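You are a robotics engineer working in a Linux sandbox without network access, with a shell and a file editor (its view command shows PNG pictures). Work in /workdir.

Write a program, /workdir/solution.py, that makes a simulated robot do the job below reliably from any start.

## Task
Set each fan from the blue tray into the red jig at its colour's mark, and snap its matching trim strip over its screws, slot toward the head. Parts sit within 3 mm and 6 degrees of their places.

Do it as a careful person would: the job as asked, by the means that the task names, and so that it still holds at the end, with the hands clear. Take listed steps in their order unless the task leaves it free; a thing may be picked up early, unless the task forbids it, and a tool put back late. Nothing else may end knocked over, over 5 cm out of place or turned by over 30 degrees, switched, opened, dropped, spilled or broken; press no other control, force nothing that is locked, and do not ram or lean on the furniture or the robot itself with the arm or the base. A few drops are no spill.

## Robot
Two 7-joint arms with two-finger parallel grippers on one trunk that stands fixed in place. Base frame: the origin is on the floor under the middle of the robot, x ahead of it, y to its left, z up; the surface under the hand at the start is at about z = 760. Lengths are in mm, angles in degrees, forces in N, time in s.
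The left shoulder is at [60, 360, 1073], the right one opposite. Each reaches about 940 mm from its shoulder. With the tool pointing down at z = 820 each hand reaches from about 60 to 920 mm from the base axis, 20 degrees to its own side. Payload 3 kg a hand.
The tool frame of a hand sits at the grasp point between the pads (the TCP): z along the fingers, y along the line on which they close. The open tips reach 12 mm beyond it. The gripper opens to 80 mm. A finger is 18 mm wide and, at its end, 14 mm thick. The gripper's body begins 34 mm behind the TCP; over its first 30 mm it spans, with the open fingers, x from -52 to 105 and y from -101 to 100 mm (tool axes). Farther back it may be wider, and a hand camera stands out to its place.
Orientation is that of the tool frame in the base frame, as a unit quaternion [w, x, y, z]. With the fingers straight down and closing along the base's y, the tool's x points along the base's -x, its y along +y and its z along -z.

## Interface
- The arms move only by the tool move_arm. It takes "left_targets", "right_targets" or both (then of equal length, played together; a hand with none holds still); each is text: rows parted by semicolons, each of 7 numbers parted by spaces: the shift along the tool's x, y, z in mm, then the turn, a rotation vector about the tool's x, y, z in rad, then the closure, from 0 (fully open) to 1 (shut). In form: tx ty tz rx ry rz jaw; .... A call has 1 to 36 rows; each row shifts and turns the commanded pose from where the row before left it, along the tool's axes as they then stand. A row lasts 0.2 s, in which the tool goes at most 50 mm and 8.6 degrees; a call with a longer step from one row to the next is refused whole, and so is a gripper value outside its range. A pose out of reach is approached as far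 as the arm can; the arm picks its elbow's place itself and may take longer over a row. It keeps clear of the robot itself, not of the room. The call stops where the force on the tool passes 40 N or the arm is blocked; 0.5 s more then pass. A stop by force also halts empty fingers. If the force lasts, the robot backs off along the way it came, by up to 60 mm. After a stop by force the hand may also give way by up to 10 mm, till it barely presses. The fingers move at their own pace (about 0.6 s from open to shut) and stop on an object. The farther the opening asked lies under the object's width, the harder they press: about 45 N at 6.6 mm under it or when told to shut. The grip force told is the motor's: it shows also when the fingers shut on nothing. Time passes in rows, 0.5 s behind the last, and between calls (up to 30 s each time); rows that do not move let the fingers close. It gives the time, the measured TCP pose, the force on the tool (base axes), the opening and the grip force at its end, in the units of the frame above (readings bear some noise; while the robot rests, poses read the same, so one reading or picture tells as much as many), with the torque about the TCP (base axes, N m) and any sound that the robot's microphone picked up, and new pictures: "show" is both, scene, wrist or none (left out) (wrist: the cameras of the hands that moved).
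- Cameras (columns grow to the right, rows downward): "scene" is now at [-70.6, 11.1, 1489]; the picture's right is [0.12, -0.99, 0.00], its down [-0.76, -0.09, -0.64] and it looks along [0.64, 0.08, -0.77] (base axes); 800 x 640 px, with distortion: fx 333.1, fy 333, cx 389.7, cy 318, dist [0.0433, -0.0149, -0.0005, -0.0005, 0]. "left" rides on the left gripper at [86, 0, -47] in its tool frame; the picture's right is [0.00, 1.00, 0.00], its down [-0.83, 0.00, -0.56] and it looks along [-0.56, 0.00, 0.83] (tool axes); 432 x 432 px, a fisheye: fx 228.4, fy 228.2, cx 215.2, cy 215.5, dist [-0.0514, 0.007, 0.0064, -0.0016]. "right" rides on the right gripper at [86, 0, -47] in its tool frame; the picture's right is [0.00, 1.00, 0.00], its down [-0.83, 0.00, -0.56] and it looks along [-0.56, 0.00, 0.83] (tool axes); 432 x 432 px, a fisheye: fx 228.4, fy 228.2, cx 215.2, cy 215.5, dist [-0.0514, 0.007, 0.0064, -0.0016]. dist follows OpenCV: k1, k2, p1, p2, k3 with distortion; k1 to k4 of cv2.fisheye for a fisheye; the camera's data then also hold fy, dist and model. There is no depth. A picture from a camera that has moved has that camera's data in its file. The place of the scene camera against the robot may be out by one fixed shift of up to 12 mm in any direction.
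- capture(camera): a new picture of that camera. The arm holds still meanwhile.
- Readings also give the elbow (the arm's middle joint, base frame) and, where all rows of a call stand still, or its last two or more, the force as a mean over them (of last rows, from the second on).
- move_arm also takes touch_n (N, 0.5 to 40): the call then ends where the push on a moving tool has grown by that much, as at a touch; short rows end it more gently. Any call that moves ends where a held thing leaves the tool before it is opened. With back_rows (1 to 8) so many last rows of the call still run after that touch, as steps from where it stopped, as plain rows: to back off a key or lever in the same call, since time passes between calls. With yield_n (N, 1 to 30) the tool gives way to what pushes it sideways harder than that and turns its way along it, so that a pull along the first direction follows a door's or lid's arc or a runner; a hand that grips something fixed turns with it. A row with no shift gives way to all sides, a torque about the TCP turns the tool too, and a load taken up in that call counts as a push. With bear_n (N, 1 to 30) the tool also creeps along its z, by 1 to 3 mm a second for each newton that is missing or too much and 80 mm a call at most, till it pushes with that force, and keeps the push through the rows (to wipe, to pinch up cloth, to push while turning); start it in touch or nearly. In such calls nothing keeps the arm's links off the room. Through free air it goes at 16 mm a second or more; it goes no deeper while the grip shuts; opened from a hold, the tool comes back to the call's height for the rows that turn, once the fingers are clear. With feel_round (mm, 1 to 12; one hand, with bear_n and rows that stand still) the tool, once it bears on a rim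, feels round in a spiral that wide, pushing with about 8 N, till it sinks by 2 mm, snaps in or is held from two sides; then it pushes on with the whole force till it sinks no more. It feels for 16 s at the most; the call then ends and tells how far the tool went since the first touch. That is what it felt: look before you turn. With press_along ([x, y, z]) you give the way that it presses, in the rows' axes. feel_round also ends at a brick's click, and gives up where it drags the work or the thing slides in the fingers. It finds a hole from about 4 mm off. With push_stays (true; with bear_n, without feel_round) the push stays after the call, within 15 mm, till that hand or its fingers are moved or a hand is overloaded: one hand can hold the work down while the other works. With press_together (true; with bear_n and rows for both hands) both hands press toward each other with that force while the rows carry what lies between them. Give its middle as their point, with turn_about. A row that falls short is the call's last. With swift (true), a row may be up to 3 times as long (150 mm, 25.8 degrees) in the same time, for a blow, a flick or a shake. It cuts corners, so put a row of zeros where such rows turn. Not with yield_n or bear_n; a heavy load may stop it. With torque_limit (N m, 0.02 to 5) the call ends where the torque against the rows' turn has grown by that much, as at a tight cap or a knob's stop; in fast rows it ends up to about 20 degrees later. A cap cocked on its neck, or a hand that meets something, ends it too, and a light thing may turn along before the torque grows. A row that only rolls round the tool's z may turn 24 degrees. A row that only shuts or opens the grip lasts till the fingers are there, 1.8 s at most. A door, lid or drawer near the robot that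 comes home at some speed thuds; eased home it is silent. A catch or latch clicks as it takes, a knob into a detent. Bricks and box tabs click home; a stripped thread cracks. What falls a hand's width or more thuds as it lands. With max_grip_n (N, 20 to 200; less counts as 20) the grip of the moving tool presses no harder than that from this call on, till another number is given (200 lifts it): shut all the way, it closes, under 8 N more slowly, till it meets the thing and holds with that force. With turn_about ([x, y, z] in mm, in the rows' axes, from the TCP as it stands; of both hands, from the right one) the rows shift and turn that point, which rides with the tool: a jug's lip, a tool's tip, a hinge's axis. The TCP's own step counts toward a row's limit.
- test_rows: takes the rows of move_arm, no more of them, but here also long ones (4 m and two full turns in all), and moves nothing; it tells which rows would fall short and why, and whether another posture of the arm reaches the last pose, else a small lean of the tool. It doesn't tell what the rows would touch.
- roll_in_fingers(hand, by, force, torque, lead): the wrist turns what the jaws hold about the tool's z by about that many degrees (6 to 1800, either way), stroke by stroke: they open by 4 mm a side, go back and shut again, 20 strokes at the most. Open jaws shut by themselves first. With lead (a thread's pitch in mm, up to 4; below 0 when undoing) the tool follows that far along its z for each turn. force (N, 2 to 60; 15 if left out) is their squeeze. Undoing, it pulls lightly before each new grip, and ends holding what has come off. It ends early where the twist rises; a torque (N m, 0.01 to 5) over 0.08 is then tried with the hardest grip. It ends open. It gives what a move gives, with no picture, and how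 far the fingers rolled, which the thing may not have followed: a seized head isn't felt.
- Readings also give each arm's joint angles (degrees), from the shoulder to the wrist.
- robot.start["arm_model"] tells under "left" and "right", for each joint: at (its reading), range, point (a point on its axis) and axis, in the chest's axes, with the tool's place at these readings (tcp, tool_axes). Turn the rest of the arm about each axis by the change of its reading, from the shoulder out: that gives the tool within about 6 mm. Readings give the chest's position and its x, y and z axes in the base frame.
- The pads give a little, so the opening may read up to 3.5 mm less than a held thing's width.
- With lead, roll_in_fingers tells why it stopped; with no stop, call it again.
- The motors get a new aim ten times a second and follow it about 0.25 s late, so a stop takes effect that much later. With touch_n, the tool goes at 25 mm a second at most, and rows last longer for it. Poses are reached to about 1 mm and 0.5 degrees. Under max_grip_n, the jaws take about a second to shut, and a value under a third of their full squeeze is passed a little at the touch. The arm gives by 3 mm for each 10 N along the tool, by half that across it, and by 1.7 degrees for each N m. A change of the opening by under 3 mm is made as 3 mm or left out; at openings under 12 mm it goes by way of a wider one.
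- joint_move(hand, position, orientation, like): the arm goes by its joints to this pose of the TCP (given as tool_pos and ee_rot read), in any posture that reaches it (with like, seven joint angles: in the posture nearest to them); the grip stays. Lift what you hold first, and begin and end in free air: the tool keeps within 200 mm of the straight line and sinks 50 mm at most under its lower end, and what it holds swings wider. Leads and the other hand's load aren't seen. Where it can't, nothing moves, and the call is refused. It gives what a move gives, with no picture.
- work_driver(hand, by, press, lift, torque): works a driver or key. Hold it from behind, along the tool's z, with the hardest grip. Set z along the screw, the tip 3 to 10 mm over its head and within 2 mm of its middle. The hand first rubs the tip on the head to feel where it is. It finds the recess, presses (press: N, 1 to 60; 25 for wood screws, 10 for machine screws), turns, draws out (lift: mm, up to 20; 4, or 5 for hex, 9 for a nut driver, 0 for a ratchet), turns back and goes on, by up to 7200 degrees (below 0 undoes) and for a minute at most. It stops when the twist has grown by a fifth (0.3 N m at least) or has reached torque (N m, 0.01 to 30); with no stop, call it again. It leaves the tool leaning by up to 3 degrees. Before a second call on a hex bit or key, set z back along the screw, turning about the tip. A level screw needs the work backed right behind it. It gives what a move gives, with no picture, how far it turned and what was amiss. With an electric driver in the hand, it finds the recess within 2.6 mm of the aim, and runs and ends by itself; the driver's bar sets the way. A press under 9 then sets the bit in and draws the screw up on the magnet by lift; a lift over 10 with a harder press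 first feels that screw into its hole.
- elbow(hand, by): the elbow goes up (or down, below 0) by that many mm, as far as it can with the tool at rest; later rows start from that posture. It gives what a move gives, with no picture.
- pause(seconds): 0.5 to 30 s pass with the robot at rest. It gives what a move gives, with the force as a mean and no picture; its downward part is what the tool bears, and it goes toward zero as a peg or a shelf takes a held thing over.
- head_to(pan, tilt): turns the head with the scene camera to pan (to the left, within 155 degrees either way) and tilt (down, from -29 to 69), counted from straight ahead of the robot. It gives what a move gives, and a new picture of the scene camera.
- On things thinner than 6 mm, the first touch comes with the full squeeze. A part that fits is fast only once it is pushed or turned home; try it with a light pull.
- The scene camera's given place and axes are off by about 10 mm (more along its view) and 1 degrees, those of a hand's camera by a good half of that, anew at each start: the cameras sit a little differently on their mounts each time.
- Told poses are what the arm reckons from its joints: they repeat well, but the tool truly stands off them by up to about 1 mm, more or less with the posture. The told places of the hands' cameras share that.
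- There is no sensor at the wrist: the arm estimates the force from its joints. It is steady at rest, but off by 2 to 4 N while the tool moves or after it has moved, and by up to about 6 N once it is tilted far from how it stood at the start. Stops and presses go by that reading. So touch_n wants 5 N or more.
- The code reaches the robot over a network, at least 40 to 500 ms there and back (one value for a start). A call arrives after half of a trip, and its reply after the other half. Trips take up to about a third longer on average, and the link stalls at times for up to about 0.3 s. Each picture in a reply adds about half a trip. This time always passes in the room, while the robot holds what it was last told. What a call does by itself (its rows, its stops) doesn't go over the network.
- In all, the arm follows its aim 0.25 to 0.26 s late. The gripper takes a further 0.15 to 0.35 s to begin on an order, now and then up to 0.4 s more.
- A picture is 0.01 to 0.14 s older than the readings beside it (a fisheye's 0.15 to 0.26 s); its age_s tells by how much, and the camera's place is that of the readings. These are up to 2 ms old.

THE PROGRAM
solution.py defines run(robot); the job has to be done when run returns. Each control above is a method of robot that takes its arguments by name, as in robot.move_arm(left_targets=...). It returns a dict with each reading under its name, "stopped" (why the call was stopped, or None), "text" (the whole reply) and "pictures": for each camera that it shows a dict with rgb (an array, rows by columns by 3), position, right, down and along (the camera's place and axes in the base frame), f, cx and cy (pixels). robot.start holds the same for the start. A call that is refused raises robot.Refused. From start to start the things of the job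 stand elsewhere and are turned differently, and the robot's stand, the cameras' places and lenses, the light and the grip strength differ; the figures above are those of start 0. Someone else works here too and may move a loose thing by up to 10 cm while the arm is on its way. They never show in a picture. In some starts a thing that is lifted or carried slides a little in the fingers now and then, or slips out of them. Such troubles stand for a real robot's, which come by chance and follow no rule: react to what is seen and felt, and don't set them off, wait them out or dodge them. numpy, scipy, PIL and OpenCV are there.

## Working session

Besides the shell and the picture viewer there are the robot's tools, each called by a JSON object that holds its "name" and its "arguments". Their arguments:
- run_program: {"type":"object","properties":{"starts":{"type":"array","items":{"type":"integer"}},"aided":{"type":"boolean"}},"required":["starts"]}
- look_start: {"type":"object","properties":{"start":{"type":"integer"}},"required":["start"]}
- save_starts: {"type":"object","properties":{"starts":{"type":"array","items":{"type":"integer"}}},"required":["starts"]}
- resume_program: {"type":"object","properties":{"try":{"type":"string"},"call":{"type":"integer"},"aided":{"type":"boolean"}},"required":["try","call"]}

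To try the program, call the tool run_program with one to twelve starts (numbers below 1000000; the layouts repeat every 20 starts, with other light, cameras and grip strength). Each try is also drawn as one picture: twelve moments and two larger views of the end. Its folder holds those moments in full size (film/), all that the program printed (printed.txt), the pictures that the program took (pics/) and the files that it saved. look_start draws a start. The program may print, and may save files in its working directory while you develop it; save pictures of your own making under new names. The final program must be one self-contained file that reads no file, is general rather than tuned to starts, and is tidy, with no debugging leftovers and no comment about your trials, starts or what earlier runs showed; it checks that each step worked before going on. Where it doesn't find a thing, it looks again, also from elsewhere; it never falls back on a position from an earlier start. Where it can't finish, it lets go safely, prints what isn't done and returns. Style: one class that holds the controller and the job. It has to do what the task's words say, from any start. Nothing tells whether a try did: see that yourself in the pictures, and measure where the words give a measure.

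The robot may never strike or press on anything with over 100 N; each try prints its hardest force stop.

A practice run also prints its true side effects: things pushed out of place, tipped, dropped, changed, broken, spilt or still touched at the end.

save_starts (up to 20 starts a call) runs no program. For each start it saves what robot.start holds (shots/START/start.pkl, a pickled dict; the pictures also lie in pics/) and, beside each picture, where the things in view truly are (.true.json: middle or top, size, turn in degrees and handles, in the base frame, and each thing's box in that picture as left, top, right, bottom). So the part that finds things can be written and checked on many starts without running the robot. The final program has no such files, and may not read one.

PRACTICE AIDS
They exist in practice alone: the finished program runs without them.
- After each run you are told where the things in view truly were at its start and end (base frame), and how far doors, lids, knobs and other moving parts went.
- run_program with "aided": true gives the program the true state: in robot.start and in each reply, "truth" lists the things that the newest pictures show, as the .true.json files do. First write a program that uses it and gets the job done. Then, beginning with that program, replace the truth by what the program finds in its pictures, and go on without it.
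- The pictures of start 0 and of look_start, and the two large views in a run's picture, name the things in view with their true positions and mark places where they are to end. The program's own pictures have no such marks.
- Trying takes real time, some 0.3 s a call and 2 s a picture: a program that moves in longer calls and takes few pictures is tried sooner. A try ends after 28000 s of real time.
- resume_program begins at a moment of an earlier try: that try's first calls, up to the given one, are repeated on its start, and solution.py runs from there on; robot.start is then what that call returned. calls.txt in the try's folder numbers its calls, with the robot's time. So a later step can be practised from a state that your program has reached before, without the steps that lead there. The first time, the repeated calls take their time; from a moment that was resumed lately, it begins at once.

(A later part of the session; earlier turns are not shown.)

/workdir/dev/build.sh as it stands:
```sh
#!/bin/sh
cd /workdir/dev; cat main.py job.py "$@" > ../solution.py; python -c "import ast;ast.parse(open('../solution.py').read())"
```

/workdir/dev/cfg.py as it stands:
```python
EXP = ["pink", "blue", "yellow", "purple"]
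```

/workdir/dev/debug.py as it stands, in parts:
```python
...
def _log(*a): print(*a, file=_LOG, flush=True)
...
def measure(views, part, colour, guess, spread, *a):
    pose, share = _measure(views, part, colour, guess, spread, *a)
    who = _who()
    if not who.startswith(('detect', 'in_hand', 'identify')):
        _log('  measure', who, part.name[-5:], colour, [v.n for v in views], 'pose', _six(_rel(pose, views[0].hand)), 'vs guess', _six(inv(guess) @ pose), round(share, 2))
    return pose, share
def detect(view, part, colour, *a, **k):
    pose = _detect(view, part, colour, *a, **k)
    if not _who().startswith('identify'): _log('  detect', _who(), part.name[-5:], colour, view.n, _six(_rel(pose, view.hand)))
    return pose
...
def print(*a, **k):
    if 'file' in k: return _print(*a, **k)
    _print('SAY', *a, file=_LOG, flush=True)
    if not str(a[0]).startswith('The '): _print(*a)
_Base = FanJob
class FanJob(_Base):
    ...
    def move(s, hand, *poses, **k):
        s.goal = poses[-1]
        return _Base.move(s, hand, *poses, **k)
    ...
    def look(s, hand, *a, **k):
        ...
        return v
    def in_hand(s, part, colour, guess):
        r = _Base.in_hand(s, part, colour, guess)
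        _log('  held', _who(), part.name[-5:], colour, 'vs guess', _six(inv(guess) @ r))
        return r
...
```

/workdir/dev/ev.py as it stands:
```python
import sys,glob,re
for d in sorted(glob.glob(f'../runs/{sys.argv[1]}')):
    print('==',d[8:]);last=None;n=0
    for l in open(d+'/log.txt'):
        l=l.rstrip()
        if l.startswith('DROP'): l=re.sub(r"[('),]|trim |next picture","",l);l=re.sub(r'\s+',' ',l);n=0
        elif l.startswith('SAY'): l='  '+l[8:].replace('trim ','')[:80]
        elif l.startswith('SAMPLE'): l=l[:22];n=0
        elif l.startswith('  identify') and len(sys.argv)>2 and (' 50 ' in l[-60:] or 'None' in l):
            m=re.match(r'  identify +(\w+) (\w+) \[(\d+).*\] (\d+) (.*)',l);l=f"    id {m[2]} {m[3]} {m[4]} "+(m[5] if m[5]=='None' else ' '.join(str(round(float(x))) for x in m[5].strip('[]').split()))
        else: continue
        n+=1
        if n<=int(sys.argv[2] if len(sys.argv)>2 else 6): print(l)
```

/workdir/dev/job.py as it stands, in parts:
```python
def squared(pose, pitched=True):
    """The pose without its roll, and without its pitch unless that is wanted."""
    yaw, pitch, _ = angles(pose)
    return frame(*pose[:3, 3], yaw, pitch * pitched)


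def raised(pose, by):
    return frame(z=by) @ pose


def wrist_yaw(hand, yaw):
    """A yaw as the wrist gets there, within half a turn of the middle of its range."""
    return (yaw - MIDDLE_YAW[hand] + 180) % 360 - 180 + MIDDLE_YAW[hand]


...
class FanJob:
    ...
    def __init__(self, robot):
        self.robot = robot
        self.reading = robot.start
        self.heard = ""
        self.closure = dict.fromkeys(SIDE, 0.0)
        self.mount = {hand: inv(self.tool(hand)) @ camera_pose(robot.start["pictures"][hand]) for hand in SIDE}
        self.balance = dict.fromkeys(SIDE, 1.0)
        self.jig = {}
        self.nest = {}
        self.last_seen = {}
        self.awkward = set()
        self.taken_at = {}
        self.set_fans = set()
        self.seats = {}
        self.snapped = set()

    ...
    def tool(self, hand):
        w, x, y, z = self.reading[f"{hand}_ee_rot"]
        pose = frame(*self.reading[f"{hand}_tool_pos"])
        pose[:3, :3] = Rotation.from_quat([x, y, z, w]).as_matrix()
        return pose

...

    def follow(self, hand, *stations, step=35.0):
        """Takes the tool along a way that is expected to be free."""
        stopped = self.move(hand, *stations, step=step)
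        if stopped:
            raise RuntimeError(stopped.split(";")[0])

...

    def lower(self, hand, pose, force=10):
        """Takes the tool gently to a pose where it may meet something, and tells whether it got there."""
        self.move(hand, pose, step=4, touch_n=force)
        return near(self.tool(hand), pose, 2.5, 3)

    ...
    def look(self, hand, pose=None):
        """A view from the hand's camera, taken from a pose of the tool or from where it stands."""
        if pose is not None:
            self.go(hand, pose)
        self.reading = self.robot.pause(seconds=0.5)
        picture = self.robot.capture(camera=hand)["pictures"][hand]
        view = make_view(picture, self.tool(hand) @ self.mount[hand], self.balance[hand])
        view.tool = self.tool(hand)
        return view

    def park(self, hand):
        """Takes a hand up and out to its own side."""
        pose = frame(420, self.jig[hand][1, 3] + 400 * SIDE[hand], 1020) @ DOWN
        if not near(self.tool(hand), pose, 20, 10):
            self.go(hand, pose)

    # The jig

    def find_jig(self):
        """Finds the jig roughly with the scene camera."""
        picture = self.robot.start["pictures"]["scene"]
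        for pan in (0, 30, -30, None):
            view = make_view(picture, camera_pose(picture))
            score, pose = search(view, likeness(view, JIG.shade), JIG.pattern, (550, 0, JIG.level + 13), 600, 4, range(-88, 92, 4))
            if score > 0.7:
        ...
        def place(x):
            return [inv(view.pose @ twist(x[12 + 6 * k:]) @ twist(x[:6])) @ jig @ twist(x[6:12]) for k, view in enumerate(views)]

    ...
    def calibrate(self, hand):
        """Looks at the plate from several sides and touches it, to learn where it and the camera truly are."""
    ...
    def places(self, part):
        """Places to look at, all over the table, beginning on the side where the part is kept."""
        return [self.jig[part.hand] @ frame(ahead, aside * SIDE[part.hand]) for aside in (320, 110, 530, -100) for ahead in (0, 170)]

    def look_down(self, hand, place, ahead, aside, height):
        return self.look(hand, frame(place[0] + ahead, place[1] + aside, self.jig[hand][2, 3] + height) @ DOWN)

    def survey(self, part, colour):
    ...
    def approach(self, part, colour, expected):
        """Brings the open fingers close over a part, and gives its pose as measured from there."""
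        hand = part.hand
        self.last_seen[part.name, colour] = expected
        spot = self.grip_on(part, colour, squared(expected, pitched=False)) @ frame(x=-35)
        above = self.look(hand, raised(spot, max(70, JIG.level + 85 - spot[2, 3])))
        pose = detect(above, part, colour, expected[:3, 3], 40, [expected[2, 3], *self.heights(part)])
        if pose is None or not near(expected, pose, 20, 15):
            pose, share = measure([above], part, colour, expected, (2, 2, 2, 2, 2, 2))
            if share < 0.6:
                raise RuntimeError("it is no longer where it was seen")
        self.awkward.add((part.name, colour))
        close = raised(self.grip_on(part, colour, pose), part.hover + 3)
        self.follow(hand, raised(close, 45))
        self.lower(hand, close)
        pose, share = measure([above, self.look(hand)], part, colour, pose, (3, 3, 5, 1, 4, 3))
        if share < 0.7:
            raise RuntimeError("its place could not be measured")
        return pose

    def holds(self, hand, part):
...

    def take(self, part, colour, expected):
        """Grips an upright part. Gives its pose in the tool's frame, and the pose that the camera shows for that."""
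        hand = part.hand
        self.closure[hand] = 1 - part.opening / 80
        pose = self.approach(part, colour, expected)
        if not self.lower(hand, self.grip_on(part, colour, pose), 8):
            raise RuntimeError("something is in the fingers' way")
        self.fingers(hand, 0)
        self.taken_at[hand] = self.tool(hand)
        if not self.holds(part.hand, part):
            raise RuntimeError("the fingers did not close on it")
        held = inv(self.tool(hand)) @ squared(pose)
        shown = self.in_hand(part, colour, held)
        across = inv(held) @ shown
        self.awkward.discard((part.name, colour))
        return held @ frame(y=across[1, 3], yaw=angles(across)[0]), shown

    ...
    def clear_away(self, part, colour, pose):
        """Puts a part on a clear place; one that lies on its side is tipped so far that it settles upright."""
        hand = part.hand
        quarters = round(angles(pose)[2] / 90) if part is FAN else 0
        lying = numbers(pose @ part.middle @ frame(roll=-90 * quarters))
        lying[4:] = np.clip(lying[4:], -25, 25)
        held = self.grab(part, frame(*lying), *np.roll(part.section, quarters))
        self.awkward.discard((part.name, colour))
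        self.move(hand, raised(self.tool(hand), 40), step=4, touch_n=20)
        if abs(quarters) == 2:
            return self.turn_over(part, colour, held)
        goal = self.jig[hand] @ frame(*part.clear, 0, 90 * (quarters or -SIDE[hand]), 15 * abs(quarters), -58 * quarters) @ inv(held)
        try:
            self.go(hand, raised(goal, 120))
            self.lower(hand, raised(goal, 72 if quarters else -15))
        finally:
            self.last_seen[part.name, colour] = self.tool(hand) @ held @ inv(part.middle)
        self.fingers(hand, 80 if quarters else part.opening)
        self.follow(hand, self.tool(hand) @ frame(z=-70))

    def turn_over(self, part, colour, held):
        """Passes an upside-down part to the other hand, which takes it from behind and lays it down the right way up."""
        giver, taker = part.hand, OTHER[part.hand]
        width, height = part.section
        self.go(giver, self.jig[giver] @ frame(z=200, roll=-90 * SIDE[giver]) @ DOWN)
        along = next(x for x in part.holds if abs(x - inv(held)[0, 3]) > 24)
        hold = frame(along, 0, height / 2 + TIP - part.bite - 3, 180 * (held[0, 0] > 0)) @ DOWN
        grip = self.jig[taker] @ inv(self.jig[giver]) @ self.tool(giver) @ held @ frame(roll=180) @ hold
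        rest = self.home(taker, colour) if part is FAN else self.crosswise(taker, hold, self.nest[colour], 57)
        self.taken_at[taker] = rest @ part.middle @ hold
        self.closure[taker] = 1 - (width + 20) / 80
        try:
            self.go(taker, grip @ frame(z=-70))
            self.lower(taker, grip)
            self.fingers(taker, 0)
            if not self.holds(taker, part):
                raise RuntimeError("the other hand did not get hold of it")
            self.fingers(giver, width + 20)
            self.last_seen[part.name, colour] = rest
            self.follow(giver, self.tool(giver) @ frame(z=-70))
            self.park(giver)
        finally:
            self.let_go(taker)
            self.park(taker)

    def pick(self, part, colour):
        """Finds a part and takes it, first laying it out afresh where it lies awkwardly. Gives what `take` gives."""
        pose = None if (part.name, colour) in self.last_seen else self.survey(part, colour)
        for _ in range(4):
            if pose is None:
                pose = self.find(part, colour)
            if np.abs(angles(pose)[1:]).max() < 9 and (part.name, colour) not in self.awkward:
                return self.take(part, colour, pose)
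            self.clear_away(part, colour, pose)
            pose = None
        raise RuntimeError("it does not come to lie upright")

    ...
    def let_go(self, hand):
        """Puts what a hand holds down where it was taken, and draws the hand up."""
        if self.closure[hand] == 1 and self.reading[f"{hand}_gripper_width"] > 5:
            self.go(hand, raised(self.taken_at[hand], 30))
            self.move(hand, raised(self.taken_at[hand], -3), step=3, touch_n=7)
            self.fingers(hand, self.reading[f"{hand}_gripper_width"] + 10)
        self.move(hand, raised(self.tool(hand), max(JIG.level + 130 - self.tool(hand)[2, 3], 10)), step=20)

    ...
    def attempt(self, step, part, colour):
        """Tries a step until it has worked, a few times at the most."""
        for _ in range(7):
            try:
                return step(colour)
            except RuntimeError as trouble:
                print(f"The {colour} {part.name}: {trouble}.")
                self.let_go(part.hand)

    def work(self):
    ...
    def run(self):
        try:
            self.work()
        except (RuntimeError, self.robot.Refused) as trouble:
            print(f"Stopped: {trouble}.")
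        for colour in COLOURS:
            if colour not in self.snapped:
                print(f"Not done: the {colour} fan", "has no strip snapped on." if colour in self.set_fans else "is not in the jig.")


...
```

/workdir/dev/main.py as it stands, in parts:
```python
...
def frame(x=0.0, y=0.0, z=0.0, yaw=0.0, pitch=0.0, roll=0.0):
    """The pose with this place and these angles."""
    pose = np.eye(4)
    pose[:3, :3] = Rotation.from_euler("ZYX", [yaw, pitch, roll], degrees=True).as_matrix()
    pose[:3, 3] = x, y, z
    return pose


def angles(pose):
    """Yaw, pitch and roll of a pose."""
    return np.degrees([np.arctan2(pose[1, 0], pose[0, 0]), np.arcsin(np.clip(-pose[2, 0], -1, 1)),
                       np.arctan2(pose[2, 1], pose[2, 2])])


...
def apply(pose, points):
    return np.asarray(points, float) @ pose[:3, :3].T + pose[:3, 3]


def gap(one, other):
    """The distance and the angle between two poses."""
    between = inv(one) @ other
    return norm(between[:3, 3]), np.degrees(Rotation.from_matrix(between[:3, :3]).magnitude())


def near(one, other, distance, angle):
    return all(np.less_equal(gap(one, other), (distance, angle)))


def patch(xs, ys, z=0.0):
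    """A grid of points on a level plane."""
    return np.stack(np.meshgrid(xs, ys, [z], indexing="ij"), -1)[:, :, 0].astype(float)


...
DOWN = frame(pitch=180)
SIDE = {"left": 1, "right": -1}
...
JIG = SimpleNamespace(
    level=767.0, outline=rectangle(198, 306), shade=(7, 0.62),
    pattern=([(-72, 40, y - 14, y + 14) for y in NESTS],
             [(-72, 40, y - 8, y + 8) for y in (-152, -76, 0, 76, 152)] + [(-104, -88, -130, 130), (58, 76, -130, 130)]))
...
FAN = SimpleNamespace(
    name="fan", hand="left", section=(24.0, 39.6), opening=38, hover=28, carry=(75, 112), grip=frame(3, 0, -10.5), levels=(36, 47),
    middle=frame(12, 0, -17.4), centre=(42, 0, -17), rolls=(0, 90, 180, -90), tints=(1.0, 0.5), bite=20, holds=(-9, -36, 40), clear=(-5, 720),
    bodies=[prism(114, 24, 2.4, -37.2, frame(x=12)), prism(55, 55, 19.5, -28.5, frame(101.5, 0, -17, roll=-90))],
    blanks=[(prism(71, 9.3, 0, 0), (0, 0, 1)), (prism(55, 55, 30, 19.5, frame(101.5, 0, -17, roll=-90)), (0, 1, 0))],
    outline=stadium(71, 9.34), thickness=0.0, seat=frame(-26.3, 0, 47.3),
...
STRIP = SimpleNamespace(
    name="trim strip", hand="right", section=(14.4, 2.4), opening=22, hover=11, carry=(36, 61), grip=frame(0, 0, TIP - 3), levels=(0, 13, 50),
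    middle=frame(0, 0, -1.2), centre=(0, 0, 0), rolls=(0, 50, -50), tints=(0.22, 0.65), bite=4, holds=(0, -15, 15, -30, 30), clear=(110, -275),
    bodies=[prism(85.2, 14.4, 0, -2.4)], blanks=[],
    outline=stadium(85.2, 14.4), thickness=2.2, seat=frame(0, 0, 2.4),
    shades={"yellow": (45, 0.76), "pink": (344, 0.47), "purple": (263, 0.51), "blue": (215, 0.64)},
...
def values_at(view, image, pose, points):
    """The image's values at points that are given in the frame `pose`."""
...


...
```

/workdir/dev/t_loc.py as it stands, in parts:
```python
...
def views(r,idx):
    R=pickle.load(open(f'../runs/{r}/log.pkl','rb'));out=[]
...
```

```bash
cd /workdir/dev; python - <<'E'
m=open('main.py').read()
m=m.replace('''def detect(''','''def shows_clips(view, pose):
    """Whether a strip shows the clips of its underside, which darken its middle against its edges."""
    bright = values_at(view, view.rgb.mean(2), pose, patch(np.arange(-24, 24.1, 0.5), (-5.5, 5.5, -1.5, 0, 1.5)))
    return gaussian_filter1d(bright[:, 2:].mean(1) / (bright[:, :2].min(1) + 1), 2).min() < 0.8


def detect(''')
m=m.replace("rolls=(0, 90, 180, -90), ","rolls=(0, 90, 180, -90), tilt=(9, 9), ").replace("rolls=(0, 50, -50), ","rolls=(0, 50, -50), tilt=(16, 25), ")
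open('main.py','w').write(m)
j=open('job.py').read()
j=j.replace("        self.awkward = set()\n","        self.misses = 0\n").replace("        self.awkward.add((part.name, colour))\n","")
j=j.replace('''        across = inv(held) @ shown
        self.awkward.discard((part.name, colour))
''','''        across = inv(held) @ shown
        self.misses = 0
''').replace("        self.awkward.discard((part.name, colour))\n","        self.misses = 0\n")
j=j.replace('''        self.last_seen[part.name, colour] = expected
''','''        self.last_seen[part.name, colour] = expected
        self.closure[hand] = 1 - part.opening / 80
''')
j=j.replace('''        pose, share = measure([above, self.look(hand)], part, colour, pose, (3, 3, 5, 1, 4, 3))
        if share < 0.7:
            raise RuntimeError("its place could not be measured")
        return pose
''','''        views = [above, self.look(hand)]
        pose, share = measure(views, part, colour, squared(pose), (3, 3, 5, 1, 4, 3))
        if share < 0.7:
            raise RuntimeError("its place could not be measured")
        return pose @ part.middle @ frame(roll=180 * (part is STRIP and shows_clips(views[1], pose))) @ inv(part.middle)
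''')
j=j.replace('''    def take(self, part, colour, expected):''','''    def take(self, part, colour, pose):''').replace('''        self.closure[hand] = 1 - part.opening / 80
        pose = self.approach(part, colour, expected)
''','')
j=j.replace('''            if np.abs(angles(pose)[1:]).max() < 9 and (part.name, colour) not in self.awkward:
                return self.take(part, colour, pose)
''','''            if lies_level(part, pose) and self.misses < 2:
                self.misses += 1
                pose = self.approach(part, colour, pose)
                if lies_level(part, pose):
                    return self.take(part, colour, pose)
''')
j=j.replace('''def wrist_yaw(''','''def lies_level(part, pose):
    return all(np.abs(angles(pose)[1:]) < part.tilt)


def wrist_yaw(''')
j=j.replace("quarters = round(angles(pose)[2] / 90) if part is FAN else 0","quarters = round(angles(pose)[2] / 90) if part is FAN else 2 * round(angles(pose)[2] / 180)")
j=j.replace('''        """Tries a step until it has worked, a few times at the most."""
''','''        """Tries a step until it has worked, a few times at the most."""
        self.misses = 0
''')
open('job.py','w').write(j)
E
cat > exp_flip.py <<'E'
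def run(robot):
    j = FanJob(robot)
    try:
        j.find_jig(); j.park('left'); j.calibrate('right'); j.park('right'); j.calibrate('left')
        for colour in EXP:
            for part, step in ((FAN, j.set_fan), (STRIP, j.fit_strip)):
                try:
                    if colour in FLIP[part.name]:
                        held, shown = j.pick(part, colour)
                        _log('SAMPLE', part.name, colour)
                        j.turn_over(part, colour, held @ part.middle)
                except RuntimeError as e: print('The flip', e); j.let_go(part.hand)
                j.attempt(step, part, colour); j.park(part.hand)
    except RuntimeError as e: print('stop', e)
    finally: _pk.dump(_REC, open('log.pkl', 'wb'))
E
echo 'EXP = ["pink", "blue", "yellow", "purple"]; FLIP = {"fan": ["pink", "purple"], "trim strip": ["pink", "purple"]}' > cfg.py; ./build.sh debug.py cfg.py exp_flip.py
```

```text
(no output)
```

{"name": "run_program", "arguments": {"starts": [52,46], "aided": true}}

```text
start 52: the program ran to its end; ended at 1213 s after 618 calls; force stops 0; side effects: none; picture: runs/016_start52/film.png
truly, at the start (base frame, mm): pink tray fan middle [497.0, 305.0, 789.0], turned -5.0 degrees; blue tray fan middle [509.0, 452.0, 789.0], turned -5.0 degrees; yellow tray fan middle [491.0, 231.0, 789.0], turned -5.0 degrees; purple tray fan middle [503.0, 379.0, 789.0], turned -5.0 degrees; pink trim strip middle [495.0, -253.0, 777.0], turned 0.0 degrees; blue trim strip middle [495.0, -341.0, 777.0], turned 0.0 degrees; yellow trim strip middle [495.0, -209.0, 777.0], turned 0.0 degrees; purple trim strip middle [495.0, -297.0, 777.0], turned 0.0 degrees; trim strip middle [715.0, 315.0, 801.0], turned 0.0 degrees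; carton flap middle [777.0, -110.0, 950.0], turned to -0.0 degrees (shut 0.0, open 150.0); finished hand fan middle [726.0, 315.0, 783.0], turned 0.0 degrees; trim strip middle [715.0, 140.0, 801.0], turned 0.0 degrees; fan tray middle [501.0, 342.0, 767.0], turned -95.0 degrees; fan head middle [814.0, 315.0, 788.0], turned to 0.0 degrees (shut 0.0, open 80.0); fan impeller middle [815.0, 308.0, 788.0], turned to 0.0 degrees (shut 0.0, open 360.0); finished hand fan middle [726.0, 140.0, 783.0], turned 0.0 degrees
truly, at the end (base frame, mm): pink tray fan middle [519.0, 114.0, 797.0], turned 0.0 degrees; blue tray fan middle [518.0, 38.0, 797.0], turned 0.0 degrees; yellow tray fan middle [519.0, -38.0, 797.0], turned 0.0 degrees; purple tray fan middle [519.0, -114.0, 797.0], turned 0.0 degrees; pink trim strip middle [478.0, 114.0, 813.0], turned 0.0 degrees; blue trim strip middle [477.0, 38.0, 813.0], turned 0.0 degrees; yellow trim strip middle [478.0, -38.0, 813.0], turned 0.0 degrees; purple trim strip middle [477.0, -114.0, 813.0], turned 0.0 degrees; fan tray middle [501.0, 342.0, 767.0], turned -95.0 degrees; trim strip middle [715.0, 315.0, 801.0], turned 0.0 degrees; finished hand fan middle [726.0, 315.0, 783.0], turned 0.0 degrees; batch card middle [720.0, -270.0, 760.0], turned -90.0 degrees
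truly, parts that move: carton flap turns from 0 (shut) to 150 (open) degrees: -0 at the start, -0 to 125 on the way, -0 at the end; fan head turns from 0 (shut) to 80 (open) degrees: 0 at the start, 0 to 0 on the way, 0 at the end; fan impeller turns from 0 (shut) to 360 (open) degrees: 0 at the start, 0 to 0 on the way, 0 at the end; carton flap turns from 0 (shut) to 150 (open) degrees: -0 at the start, -0 to -0 on the way, -0 at the end; carton flap turns from 0 (shut) to 150 (open) degrees: 125 at the start, 125 to 125 on the way, 125 at the end; top pedestal drawer slides from 0 (shut) to 455 (open) mm: 0 at the start, 0 to 0 on the way, 0 at the end; fan head turns from 0 (shut) to 80 (open) degrees: 0 at the start, 0 to 0 on the way, 0 at the end; fan head turns from 0 (shut) to 80 (open) degrees: 0 at the start, 0 to 0 on the way, 0 at the end

start 46: the program ran to its end; ended at 2524 s after 1697 calls; force stops 7, the hardest at 45 N; side effects: none; picture: runs/016_start46/film.png
truly, at the start (base frame, mm): pink tray fan middle [667.0, 345.0, 789.0], turned 4.0 degrees; blue tray fan middle [657.0, 493.0, 789.0], turned 4.0 degrees; yellow tray fan middle [671.0, 271.0, 789.0], turned 4.0 degrees; purple tray fan middle [662.0, 419.0, 789.0], turned 4.0 degrees; pink trim strip middle [645.0, -203.0, 777.0], turned 0.0 degrees; blue trim strip middle [645.0, -291.0, 777.0], turned 0.0 degrees; yellow trim strip middle [645.0, -159.0, 777.0], turned 0.0 degrees; purple trim strip middle [645.0, -247.0, 777.0], turned 0.0 degrees; fan tray middle [665.0, 383.0, 767.0], turned -86.0 degrees; batch card middle [870.0, -220.0, 760.0], turned -90.0 degrees; carton flap middle [927.0, -60.0, 950.0], turned to -0.0 degrees (shut 0.0, open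 150.0); fan carton middle [930.0, -60.0, 855.0], turned -90.0 degrees; trim strip middle [865.0, 190.0, 801.0], turned 0.0 degrees; trim strip middle [865.0, 365.0, 801.0], turned 0.0 degrees; finished hand fan middle [876.0, 190.0, 783.0], turned 0.0 degrees; finished hand fan middle [876.0, 365.0, 783.0], turned 0.0 degrees
truly, at the end (base frame, mm): pink tray fan middle [579.0, 49.0, 794.0], turned -8.0 degrees; blue tray fan middle [669.0, 482.0, 789.0], turned 2.0 degrees; yellow tray fan middle [659.0, 267.0, 789.0], turned 3.0 degrees; purple tray fan middle [668.0, -65.0, 797.0], turned 0.0 degrees; pink trim strip middle [637.0, 166.0, 780.0], turned -74.0 degrees; blue trim strip middle [645.0, -291.0, 777.0], turned 0.0 degrees; yellow trim strip middle [645.0, -159.0, 777.0], turned 0.0 degrees; purple trim strip middle [618.0, -30.0, 771.0], turned 170.0 degrees; fan tray middle [665.0, 383.0, 767.0], turned -86.0 degrees
truly, parts that move: carton flap turns from 0 (shut) to 150 (open) degrees: -0 at the start, -0 to 125 on the way, -0 at the end; carton flap turns from 0 (shut) to 150 (open) degrees: -0 at the start, -0 to -0 on the way, -0 at the end; carton flap turns from 0 (shut) to 150 (open) degrees: 125 at the start, 125 to 125 on the way, 125 at the end; fan impeller turns from 0 (shut) to 360 (open) degrees: 0 at the start, 0 to 0 on the way, 0 at the end; fan head turns from 0 (shut) to 80 (open) degrees: 0 at the start, 0 to 0 on the way, 0 at the end; top pedestal drawer slides from 0 (shut) to 455 (open) mm: 0 at the start, 0 to 0 on the way, 0 at the end; fan head turns from 0 (shut) to 80 (open) degrees: 0 at the start, 0 to 0 on the way, 0 at the end; fan head turns from 0 (shut) to 80 (open) degrees: 0 at the start, 0 to 0 on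 the way, 0 at the end
```

```bash
cd /workdir/dev; python ev.py '016*' 7 | cut -c1-90; cat > q.py <<'E'
import sys,re
last=None
for l in open(f'../runs/{sys.argv[1]}/log.txt'):
    m=re.match(r'(#\d+) t=\S+ (\w) (\S*) (\[.*?\]).* q=(.*)',l)
    if m and m[2]==sys.argv[2] and int(sys.argv[3])<=int(m[1][1:])<=int(sys.argv[4]):
        q=eval(m[5])
        if last is None or abs(q[0]-last[0])>int(sys.argv[5]) or 'out of reach' in l: print(m[1],m[3][:16],[round(float(x)) for x in m[4][1:-1].split()],q,re.findall(r'row \d+: ([^;(]*)',l));last=q
E
python q.py 016_start52 r 0 200 25; python q.py 016_start46 r 0 110 25;  python q.py 016_start46 l 0 110 25
```

```text
== 016_start46
SAMPLE fan pink
    id pink 17 50 -28 114 16 0 1 -180
    id pink 20 150 None
    id pink 23 150 None
    id pink 29 50 409 318 22 110 -13 65
  pink fan: there is no room for the fingers beside it.
    id pink 35 50 None
SAMPLE trim strip pink
  pink strip: the fan does not lie home in its nest.
  pink strip: the fan does not lie home in its nest.
  pink strip: the fan does not lie home in its nest.
  pink strip: the fan does not lie home in its nest.
  pink strip: the fan does not lie home in its nest.
  pink strip: the fan does not lie home in its nest.
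SAMPLE fan purple
    id purple 324 50 -28 -114 13 0 0 -179
    id purple 330 50 -26 -114 47 0 0 0
SAMPLE trim strip purp
    id purple 348 50 -17 -112 53 -90 0 -1
    id purple 356 50 -35 -79 8 170 0 10
  purple strip: something is in the fingers' way.
    id purple 364 50 -35 -79 8 170 0 10
  purple strip: something is in the fingers' way.
    id purple 372 50 -35 -80 8 170 0 6
== 016_start52
SAMPLE fan pink
    id pink 17 50 -27 113 15 1 1 179
    id pink 23 50 -11 77 39 -5 -3 0
SAMPLE trim strip pink
    id pink 41 50 -15 113 53 -90 -1 -1
    id pink 49 50 -16 107 52 90 1 2
SAMPLE fan purple
    id purple 97 50 -28 -115 12 0 0 179
    id purple 103 50 -26 -114 47 0 0 0
SAMPLE trim strip purp
    id purple 121 50 -16 -115 53 -90 0 -4
    id purple 129 50 -15 -122 52 91 0 2
#2  [9, 1, 170] [22, 13, 17, 123, -6, 44, 42] []
#44  [-49, 114, 69] [73, 34, -24, 112, 21, 39, 37] []
#48  [-81, -401, 253] [43, -42, -48, 154, -34, 63, 21] []
#66  [-28, -89, 202] [104, -93, -104, 150, -1, 16, -13] []
#72  [-50, 112, 122] [164, -80, -93, 108, -82, 82, 92] ['joint 1 at its end ']
#73 let_go<turn_over [-48, 110, 107] [164, -85, -92, 108, -86, 85, 92] ['joint 1 at its end ']
#76  [-86, -400, 254] [72, -83, -64, 150, -64, 96, 45] []
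#110  [28, -253, 89] [110, -76, -95, 134, -83, 77, 63] []
#124  [-82, -400, 253] [38, -40, -44, 154, -31, 60, 18] []
#130  [8, 114, 112] [70, 35, -26, 102, 20, 47, 34] []
#155  [0, 0, 200] [22, 18, -2, 134, 109, 81, -63] []
#161  [-83, -400, 252] [-8, -30, 2, 156, 1, 53, -7] []
#169  [8, 185, 190] [30, 37, 26, 85, -18, 62, 60] []
#2  [10, 0, 169] [29, 40, 10, 81, -8, 60, 41] []
#44  [-50, 114, 69] [63, 58, -29, 70, 28, 59, 31] []
#66  [-26, -90, 200] [127, -93, -99, 118, 6, 25, -15] []
#72  [-43, 79, 140] [164, -89, -92, 88, -82, 67, 71] ['joint 1 at its end ']
#76  [-233, -401, 253] [80, -83, -64, 150, -64, 97, 53] []
#1  [-214, 400, 253] [-7, -27, -10, 154, -6, 53, -13] []
#17  [0, -1, 119] [29, 32, -1, 102, 1, 46, 97] []
#27  [1, 320, 212] [-4, 14, 3, 115, -1, 51, 0] []
#42 turn_over [-1, 71, 200] [-30, 40, 39, 110, 77, 70, -52] []
#70 turn_over [0, 71, 200] [-59, 86, 79, 115, 16, 36, -20] []
#71  [-232, 399, 253] [-143, 41, 131, 153, -35, 62, 14] []
#89  [208, 268, 189] [-165, -73, 132, 27, 45, 88, -4] ['joint 1 at its end ']
#91  [209, 275, 190] [-165, -74, 128, 27, 49, 89, -5] ['joint 1 at its end ']
#93  [209, 277, 190] [-165, -74, 128, 27, 49, 89, -6] ['joint 1 at its end ']
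#95  [210, 277, 190] [-165, -74, 128, 27, 49, 88, -6] ['joint 1 at its end ']
#97  [211, 280, 189] [-165, -74, 126, 27, 51, 88, -6] ['joint 1 at its end ']
#99  [211, 279, 189] [-164, -74, 126, 28, 51, 88, -6] ['joint 1 at its end ']
#101  [211, 280, 188] [-164, -74, 126, 28, 51, 88, -7] ['joint 1 at its end ']
#102 grab [214, 284, 179] [-164, -75, 125, 29, 51, 86, -10] ['joint 1 at its end ']
#103 grab [215, 283, 178] [-164, -75, 125, 27, 51, 87, -11] ['joint 1 at its end ']
#104  [215, 283, 177] [-165, -76, 125, 26, 51, 87, -11] ['joint 1 at its end ']
#105 grab [217, 285, 171] [-164, -76, 124, 28, 51, 85, -13] ['joint 1 at its end ']
#106 grab [218, 286, 170] [-164, -76, 124, 27, 50, 85, -14] ['joint 1 at its end ']
#107  [218, 285, 170] [-164, -76, 124, 27, 50, 85, -15] ['joint 1 at its end ']
#108 grab [225, 298, 152] [-164, -78, 124, 27, 49, 82, -21] ['joint 1 at its end ']
#109 grab [226, 298, 152] [-165, -78, 124, 26, 49, 82, -22] ['joint 1 at its end ']
```

```bash
cd /workdir/dev; python - <<'E'
j=open('job.py').read()
a=j.index("    def follow(");b=j.index("    def lower(")
j=j[:a]+'''    def follow(self, hand, *stations, step=35.0, within=8.0):
        """Takes the tool along a way that is expected to be free."""
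        stopped = self.move(hand, *stations, step=step)
        if stopped:
            raise RuntimeError(stopped.split(";")[0])
        if not near(self.tool(hand), stations[-1], within, within):
            raise RuntimeError(f"the {hand} arm does not reach there")

    def go(self, hand, pose, within=8.0):
        """Takes the tool to a pose through free air, passing high over the parts where the way is long."""
        here, height = self.tool(hand), JIG.level + 130
        far = norm((here - pose)[:2, 3]) > 50 or gap(here, pose)[1] > 20
        over = [raised(end, height - end[2, 3]) for end in (here, pose) if far and end[2, 3] < height - 10]
        self.follow(hand, *over, pose, within=within)

'''+j[b:]
j=j.replace('''        if pose is not None:
            self.go(hand, pose)
''','''        if pose is not None:
            self.go(hand, pose, within=np.inf)
''').replace("taken from a pose of the tool or from where it stands","taken from as near to a pose as the tool gets, or from where it stands")
a=j.index("    def park(");b=j.index("    # The jig")
j=j[:a]+'''    def unwind(self, hand):
        """Brings an arm whose shoulder has wound itself up back to the posture that it started in."""
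        joints = f"{hand}_joint angles"
        if np.abs(self.reading[joints][1:3]).max() > 72:
            self.move(hand, raised(self.tool(hand), max(JIG.level + 200 - self.tool(hand)[2, 3], 0)))
            self.reading = self.robot.joint_move(hand=hand, position=apply(self.jig[hand], (-40, 200 * SIDE[hand], 250)).tolist(),
                                                 orientation=[0, 0, 1, 0], like=list(self.robot.start[joints]))

    def park(self, hand):
        """Takes a hand up and out to its own side."""
        pose = frame(420, self.jig[hand][1, 3] + 400 * SIDE[hand], 1020) @ DOWN
        self.unwind(hand)
        if not near(self.tool(hand), pose, 20, 10):
            self.go(hand, pose)

'''+j[b:]
j=j.replace('''            self.follow(giver, self.tool(giver) @ frame(z=-70))
''','''            self.follow(giver, self.tool(giver) @ frame(z=-200), within=100)
''')
j=j.replace('''        if self.closure[hand] == 1 and self.reading[f"{hand}_gripper_width"] > 5:
''','''        self.unwind(hand)
        if self.closure[hand] == 1 and self.reading[f"{hand}_gripper_width"] > 5:
''')
j=j.replace('''        """Places to look at, all over the table, beginning on the side where the part is kept."""
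        return [self.jig[part.hand] @ frame(ahead, aside * SIDE[part.hand]) for aside in (320, 110, 530, -100) for ahead in (0, 170)]
''','''        """Places to look at, all along the table, beginning with the one where the part is kept."""
        return [self.jig[part.hand] @ frame(y=aside * SIDE[part.hand]) for aside in (320, 140, 500, -40, -220)]
''')
j=j.replace('''        return self.look(hand, frame(place[0] + ahead, place[1] + aside, self.jig[hand][2, 3] + height) @ DOWN)
''','''        x, _, level = self.jig[hand][:3, 3]
        return self.look(hand, frame(min(place[0] + ahead, x + 160), place[1] + aside, level + height) @ DOWN)
''')
j=j.replace('''            except RuntimeError as trouble:
                print(f"The {colour} {part.name}: {trouble}.")
                self.let_go(part.hand)
''','''            except (RuntimeError, self.robot.Refused) as trouble:
                print(f"The {colour} {part.name}: {trouble}.")
                self.let_go(part.hand)
''')
open('job.py','w').write(j)
d=open('debug.py').read()
d=d.replace("    def in_hand(s,","""    def unwind(s, hand):
        q = s.reading[hand + '_joint angles']; _Base.unwind(s, hand)
        if s.reading[hand + '_joint angles'] != q: _log('SAY The unwind', hand, [round(x) for x in q], [round(x) for x in s.reading[hand + '_joint angles']], s.reading['stopped'])
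    def in_hand(s,""")
open('debug.py','w').write(d)
E
echo 'DROP = {"fan": 0.0, "trim strip": 1.0}; DROP_SEED = 2' > cfg.py; ./build.sh debug.py cfg.py drops.py
```

```text
(no output)
```

{"name": "run_program", "arguments": {"starts": [54,55,56,57,58]}}

```text
start 54: the program ran to its end; ended at 1053 s after 686 calls; force stops 0; side effects: none; picture: runs/017_start54/film.png
truly, at the start (base frame, mm): pink tray fan middle [556.0, 263.0, 789.0], turned 3.0 degrees; blue tray fan middle [550.0, 411.0, 789.0], turned 3.0 degrees; yellow tray fan middle [560.0, 189.0, 789.0], turned 3.0 degrees; purple tray fan middle [553.0, 337.0, 789.0], turned 3.0 degrees; pink trim strip middle [545.0, -303.0, 777.0], turned 0.0 degrees; blue trim strip middle [545.0, -391.0, 777.0], turned 0.0 degrees; yellow trim strip middle [545.0, -259.0, 777.0], turned 0.0 degrees; purple trim strip middle [545.0, -347.0, 777.0], turned 0.0 degrees; fan tray middle [556.0, 301.0, 767.0], turned -87.0 degrees; carton flap middle [827.0, -160.0, 950.0], turned to -0.0 degrees (shut 0.0, open 150.0); trim strip middle [765.0, 90.0, 801.0], turned 0.0 degrees; trim strip middle [765.0, 265.0, 801.0], turned 0.0 degrees; finished hand fan middle [776.0, 90.0, 783.0], turned 0.0 degrees; fan carton middle [830.0, -160.0, 855.0], turned -90.0 degrees; batch card middle [770.0, -320.0, 760.0], turned -90.0 degrees; finished hand fan middle [776.0, 265.0, 783.0], turned 0.0 degrees
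truly, at the end (base frame, mm): pink tray fan middle [569.0, 64.0, 797.0], turned 0.0 degrees; blue tray fan middle [568.0, -12.0, 797.0], turned 0.0 degrees; yellow tray fan middle [568.0, -88.0, 797.0], turned 0.0 degrees; purple tray fan middle [568.0, -164.0, 797.0], turned 0.0 degrees; pink trim strip middle [528.0, 64.0, 813.0], turned 0.0 degrees; blue trim strip middle [527.0, -12.0, 813.0], turned 0.0 degrees; yellow trim strip middle [527.0, -88.0, 813.0], turned 0.0 degrees; purple trim strip middle [527.0, -164.0, 813.0], turned 0.0 degrees; fan tray middle [556.0, 300.0, 767.0], turned -87.0 degrees; trim strip middle [765.0, 265.0, 801.0], turned 0.0 degrees; finished hand fan middle [776.0, 265.0, 783.0], turned 0.0 degrees
truly, parts that move: carton flap turns from 0 (shut) to 150 (open) degrees: -0 at the start, -0 to 125 on the way, -0 at the end; carton flap turns from 0 (shut) to 150 (open) degrees: -0 at the start, -0 to -0 on the way, -0 at the end; carton flap turns from 0 (shut) to 150 (open) degrees: 125 at the start, 125 to 125 on the way, 125 at the end; fan head turns from 0 (shut) to 80 (open) degrees: 0 at the start, 0 to 0 on the way, 0 at the end; top pedestal drawer slides from 0 (shut) to 455 (open) mm: 0 at the start, 0 to 0 on the way, 0 at the end; fan impeller turns from 0 (shut) to 360 (open) degrees: 0 at the start, 0 to 0 on the way, 0 at the end; fan head turns from 0 (shut) to 80 (open) degrees: 0 at the start, 0 to 0 on the way, 0 at the end; fan head turns from 0 (shut) to 80 (open) degrees: 0 at the start, 0 to 0 on the way, 0 at the end

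start 55: the program ran to its end; ended at 707 s after 452 calls; force stops 0; side effects: none; picture: runs/017_start55/film.png
truly, at the start (base frame, mm): pink tray fan middle [499.0, 344.0, 789.0], turned 1.0 degrees; blue tray fan middle [496.0, 492.0, 789.0], turned 1.0 degrees; yellow tray fan middle [500.0, 270.0, 789.0], turned 1.0 degrees; purple tray fan middle [497.0, 418.0, 789.0], turned 1.0 degrees; pink trim strip middle [495.0, -203.0, 777.0], turned 0.0 degrees; blue trim strip middle [495.0, -291.0, 777.0], turned 0.0 degrees; yellow trim strip middle [495.0, -159.0, 777.0], turned 0.0 degrees; purple trim strip middle [495.0, -247.0, 777.0], turned 0.0 degrees; carton flap middle [777.0, -60.0, 950.0], turned to -0.0 degrees (shut 0.0, open 150.0); fan carton middle [780.0, -60.0, 855.0], turned -90.0 degrees; trim strip middle [715.0, 365.0, 801.0], turned 0.0 degrees; carton flap middle [832.0, 50.0, 979.0], turned to 125.0 degrees (shut 0.0, open 150.0); finished hand fan middle [726.0, 365.0, 783.0], turned 0.0 degrees; fan tray middle [499.0, 381.0, 767.0], turned -89.0 degrees; batch card middle [720.0, -220.0, 760.0], turned -90.0 degrees; fan carton middle [780.0, 50.0, 855.0], turned -90.0 degrees
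truly, at the end (base frame, mm): pink tray fan middle [519.0, 164.0, 797.0], turned 0.0 degrees; blue tray fan middle [519.0, 88.0, 797.0], turned 0.0 degrees; yellow tray fan middle [519.0, 12.0, 797.0], turned 0.0 degrees; purple tray fan middle [519.0, -64.0, 797.0], turned 0.0 degrees; pink trim strip middle [478.0, 164.0, 813.0], turned 0.0 degrees; blue trim strip middle [478.0, 88.0, 813.0], turned 0.0 degrees; yellow trim strip middle [478.0, 12.0, 813.0], turned 0.0 degrees; purple trim strip middle [478.0, -64.0, 813.0], turned -1.0 degrees; fan tray middle [499.0, 381.0, 767.0], turned -89.0 degrees; trim strip middle [715.0, 365.0, 801.0], turned 0.0 degrees; finished hand fan middle [726.0, 365.0, 783.0], turned 0.0 degrees; batch card middle [720.0, -220.0, 760.0], turned -90.0 degrees
truly, parts that move: carton flap turns from 0 (shut) to 150 (open) degrees: -0 at the start, -0 to -0 on the way, -0 at the end; carton flap turns from 0 (shut) to 150 (open) degrees: 125 at the start, 125 to 125 on the way, 125 at the end; fan head turns from 0 (shut) to 80 (open) degrees: 0 at the start, 0 to 0 on the way, 0 at the end; carton flap turns from 0 (shut) to 150 (open) degrees: -0 at the start, -0 to 125 on the way, -0 at the end; top pedestal drawer slides from 0 (shut) to 455 (open) mm: 0 at the start, 0 to 0 on the way, 0 at the end; fan impeller turns from 0 (shut) to 360 (open) degrees: 0 at the start, 0 to 0 on the way, 0 at the end; fan head turns from 0 (shut) to 80 (open) degrees: 0 at the start, 0 to 0 on the way, 0 at the end; fan head turns from 0 (shut) to 80 (open) degrees: 0 at the start, 0 to 0 on the way, 0 at the end

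start 56: the program ran to its end; ended at 1970 s after 1034 calls; force stops 0; side effects: none; picture: runs/017_start56/film.png
truly, at the start (base frame, mm): pink tray fan middle [600.0, 400.0, 789.0], turned 1.0 degrees; blue tray fan middle [598.0, 548.0, 789.0], turned 1.0 degrees; yellow tray fan middle [602.0, 326.0, 789.0], turned 1.0 degrees; purple tray fan middle [599.0, 474.0, 789.0], turned 1.0 degrees; pink trim strip middle [595.0, -203.0, 777.0], turned 0.0 degrees; blue trim strip middle [595.0, -291.0, 777.0], turned 0.0 degrees; yellow trim strip middle [595.0, -159.0, 777.0], turned 0.0 degrees; purple trim strip middle [595.0, -247.0, 777.0], turned 0.0 degrees; carton flap middle [877.0, -60.0, 950.0], turned to -0.0 degrees (shut 0.0, open 150.0); fan tray middle [601.0, 437.0, 767.0], turned -89.0 degrees; batch card middle [820.0, -220.0, 760.0], turned -90.0 degrees; fan carton middle [880.0, -60.0, 855.0], turned -90.0 degrees; trim strip middle [815.0, 365.0, 801.0], turned 0.0 degrees; fan carton middle [880.0, 50.0, 855.0], turned -90.0 degrees; carton flap middle [932.0, 50.0, 979.0], turned to 125.0 degrees (shut 0.0, open 150.0); finished hand fan middle [826.0, 365.0, 783.0], turned 0.0 degrees
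truly, at the end (base frame, mm): pink tray fan middle [619.0, 163.0, 797.0], turned 0.0 degrees; blue tray fan middle [618.0, 88.0, 797.0], turned 0.0 degrees; yellow tray fan middle [618.0, 12.0, 797.0], turned 0.0 degrees; purple tray fan middle [618.0, -64.0, 797.0], turned 0.0 degrees; pink trim strip middle [578.0, 163.0, 813.0], turned 0.0 degrees; blue trim strip middle [556.0, 40.0, 771.0], turned -179.0 degrees; yellow trim strip middle [577.0, 12.0, 813.0], turned 0.0 degrees; purple trim strip middle [577.0, -64.0, 813.0], turned 1.0 degrees; fan tray middle [601.0, 437.0, 767.0], turned -89.0 degrees
truly, parts that move: carton flap turns from 0 (shut) to 150 (open) degrees: -0 at the start, -0 to -0 on the way, -0 at the end; carton flap turns from 0 (shut) to 150 (open) degrees: 125 at the start, 125 to 125 on the way, 125 at the end; fan head turns from 0 (shut) to 80 (open) degrees: 0 at the start, 0 to 0 on the way, 0 at the end; carton flap turns from 0 (shut) to 150 (open) degrees: -0 at the start, -0 to 125 on the way, -0 at the end; top pedestal drawer slides from 0 (shut) to 455 (open) mm: 0 at the start, 0 to 0 on the way, 0 at the end; fan impeller turns from 0 (shut) to 360 (open) degrees: 0 at the start, 0 to 0 on the way, 0 at the end; fan head turns from 0 (shut) to 80 (open) degrees: 0 at the start, 0 to 0 on the way, 0 at the end; fan head turns from 0 (shut) to 80 (open) degrees: 0 at the start, 0 to 0 on the way, 0 at the end
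Not done: the yellow fan has no strip snapped on.
Not done: the pink fan has no strip snapped on.
Not done: the blue fan has no strip snapped on.

start 57: the program ran to its end; ended at 1394 s after 783 calls; force stops 0; side effects: none; picture: runs/017_start57/film.png
truly, at the start (base frame, mm): pink tray fan middle [592.0, 400.0, 789.0], turned -3.0 degrees; blue tray fan middle [599.0, 548.0, 789.0], turned -3.0 degrees; yellow tray fan middle [589.0, 326.0, 789.0], turned -3.0 degrees; purple tray fan middle [596.0, 474.0, 789.0], turned -3.0 degrees; pink trim strip middle [595.0, -153.0, 777.0], turned 0.0 degrees; blue trim strip middle [595.0, -241.0, 777.0], turned 0.0 degrees; yellow trim strip middle [595.0, -109.0, 777.0], turned 0.0 degrees; purple trim strip middle [595.0, -197.0, 777.0], turned 0.0 degrees; carton flap middle [877.0, -10.0, 950.0], turned to -0.0 degrees (shut 0.0, open 150.0); fan carton middle [880.0, -10.0, 855.0], turned -90.0 degrees; batch card middle [820.0, -170.0, 760.0], turned -90.0 degrees; fan tray middle [595.0, 437.0, 767.0], turned -93.0 degrees; carton flap middle [932.0, 100.0, 979.0], turned to 125.0 degrees (shut 0.0, open 150.0); fan carton middle [880.0, 100.0, 855.0], turned -90.0 degrees; trim strip middle [815.0, 240.0, 801.0], turned 0.0 degrees; trim strip middle [815.0, 415.0, 801.0], turned 0.0 degrees
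truly, at the end (base frame, mm): pink tray fan middle [618.0, 214.0, 797.0], turned 0.0 degrees; blue tray fan middle [619.0, 138.0, 797.0], turned 0.0 degrees; yellow tray fan middle [618.0, 62.0, 797.0], turned 0.0 degrees; purple tray fan middle [618.0, -14.0, 797.0], turned 0.0 degrees; pink trim strip middle [577.0, 214.0, 813.0], turned 0.0 degrees; blue trim strip middle [578.0, 138.0, 813.0], turned 0.0 degrees; yellow trim strip middle [577.0, 62.0, 813.0], turned 0.0 degrees; purple trim strip middle [577.0, -14.0, 813.0], turned 0.0 degrees; fan tray middle [595.0, 437.0, 767.0], turned -93.0 degrees
truly, parts that move: carton flap turns from 0 (shut) to 150 (open) degrees: -0 at the start, -0 to -0 on the way, -0 at the end; carton flap turns from 0 (shut) to 150 (open) degrees: 125 at the start, 125 to 125 on the way, 125 at the end; fan head turns from 0 (shut) to 80 (open) degrees: 0 at the start, 0 to 0 on the way, 0 at the end; carton flap turns from 0 (shut) to 150 (open) degrees: -0 at the start, -0 to 125 on the way, -0 at the end; top pedestal drawer slides from 0 (shut) to 455 (open) mm: 0 at the start, 0 to 0 on the way, 0 at the end; fan impeller turns from 0 (shut) to 360 (open) degrees: 0 at the start, 0 to 0 on the way, 0 at the end; fan head turns from 0 (shut) to 80 (open) degrees: 0 at the start, 0 to 0 on the way, 0 at the end; fan head turns from 0 (shut) to 80 (open) degrees: 0 at the start, 0 to 0 on the way, 0 at the end
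Not done: the pink fan has no strip snapped on.
Not done: the blue fan has no strip snapped on.

start 58: the program ran to its end; ended at 1108 s after 685 calls; force stops 0; side effects: none; picture: runs/017_start58/film.png
truly, at the start (base frame, mm): pink tray fan middle [514.0, 201.0, 789.0], turned 1.0 degrees; blue tray fan middle [511.0, 349.0, 789.0], turned 1.0 degrees; yellow tray fan middle [515.0, 127.0, 789.0], turned 1.0 degrees; purple tray fan middle [512.0, 275.0, 789.0], turned 1.0 degrees; pink trim strip middle [495.0, -353.0, 777.0], turned 0.0 degrees; blue trim strip middle [495.0, -441.0, 777.0], turned 0.0 degrees; yellow trim strip middle [495.0, -309.0, 777.0], turned 0.0 degrees; purple trim strip middle [495.0, -397.0, 777.0], turned 0.0 degrees; carton flap middle [777.0, -210.0, 950.0], turned to -0.0 degrees (shut 0.0, open 150.0); fan tray middle [514.0, 238.0, 767.0], turned -89.0 degrees; trim strip middle [715.0, 215.0, 801.0], turned 0.0 degrees; trim strip middle [715.0, 40.0, 801.0], turned 0.0 degrees; finished hand fan middle [726.0, 215.0, 783.0], turned 0.0 degrees; fan carton middle [780.0, -210.0, 855.0], turned -90.0 degrees; finished hand fan middle [726.0, 40.0, 783.0], turned 0.0 degrees; carton flap middle [832.0, -100.0, 979.0], turned to 125.0 degrees (shut 0.0, open 150.0)
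truly, at the end (base frame, mm): pink tray fan middle [518.0, 14.0, 797.0], turned 0.0 degrees; blue tray fan middle [518.0, -62.0, 797.0], turned 0.0 degrees; yellow tray fan middle [517.0, -138.0, 797.0], turned 0.0 degrees; purple tray fan middle [518.0, -214.0, 797.0], turned 0.0 degrees; pink trim strip middle [477.0, 14.0, 813.0], turned 0.0 degrees; blue trim strip middle [477.0, -62.0, 813.0], turned 0.0 degrees; yellow trim strip middle [493.0, -308.0, 769.0], turned 60.0 degrees; purple trim strip middle [477.0, -214.0, 813.0], turned 0.0 degrees; fan tray middle [514.0, 238.0, 767.0], turned -89.0 degrees; trim strip middle [715.0, 215.0, 801.0], turned 0.0 degrees; finished hand fan middle [726.0, 215.0, 783.0], turned 0.0 degrees; batch card middle [720.0, -370.0, 760.0], turned -90.0 degrees
truly, parts that move: carton flap turns from 0 (shut) to 150 (open) degrees: -0 at the start, -0 to -0 on the way, -0 at the end; carton flap turns from 0 (shut) to 150 (open) degrees: 125 at the start, 125 to 125 on the way, 125 at the end; fan head turns from 0 (shut) to 80 (open) degrees: 0 at the start, 0 to 0 on the way, 0 at the end; carton flap turns from 0 (shut) to 150 (open) degrees: -0 at the start, -0 to -0 on the way, -0 at the end; top pedestal drawer slides from 0 (shut) to 455 (open) mm: 0 at the start, 0 to 0 on the way, 0 at the end; fan impeller turns from 0 (shut) to 360 (open) degrees: 0 at the start, 0 to 0 on the way, 0 at the end; fan head turns from 0 (shut) to 80 (open) degrees: 0 at the start, 0 to 0 on the way, 0 at the end; fan head turns from 0 (shut) to 80 (open) degrees: 0 at the start, 0 to 0 on the way, 0 at the end
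Not done: the yellow fan has no strip snapped on.
```

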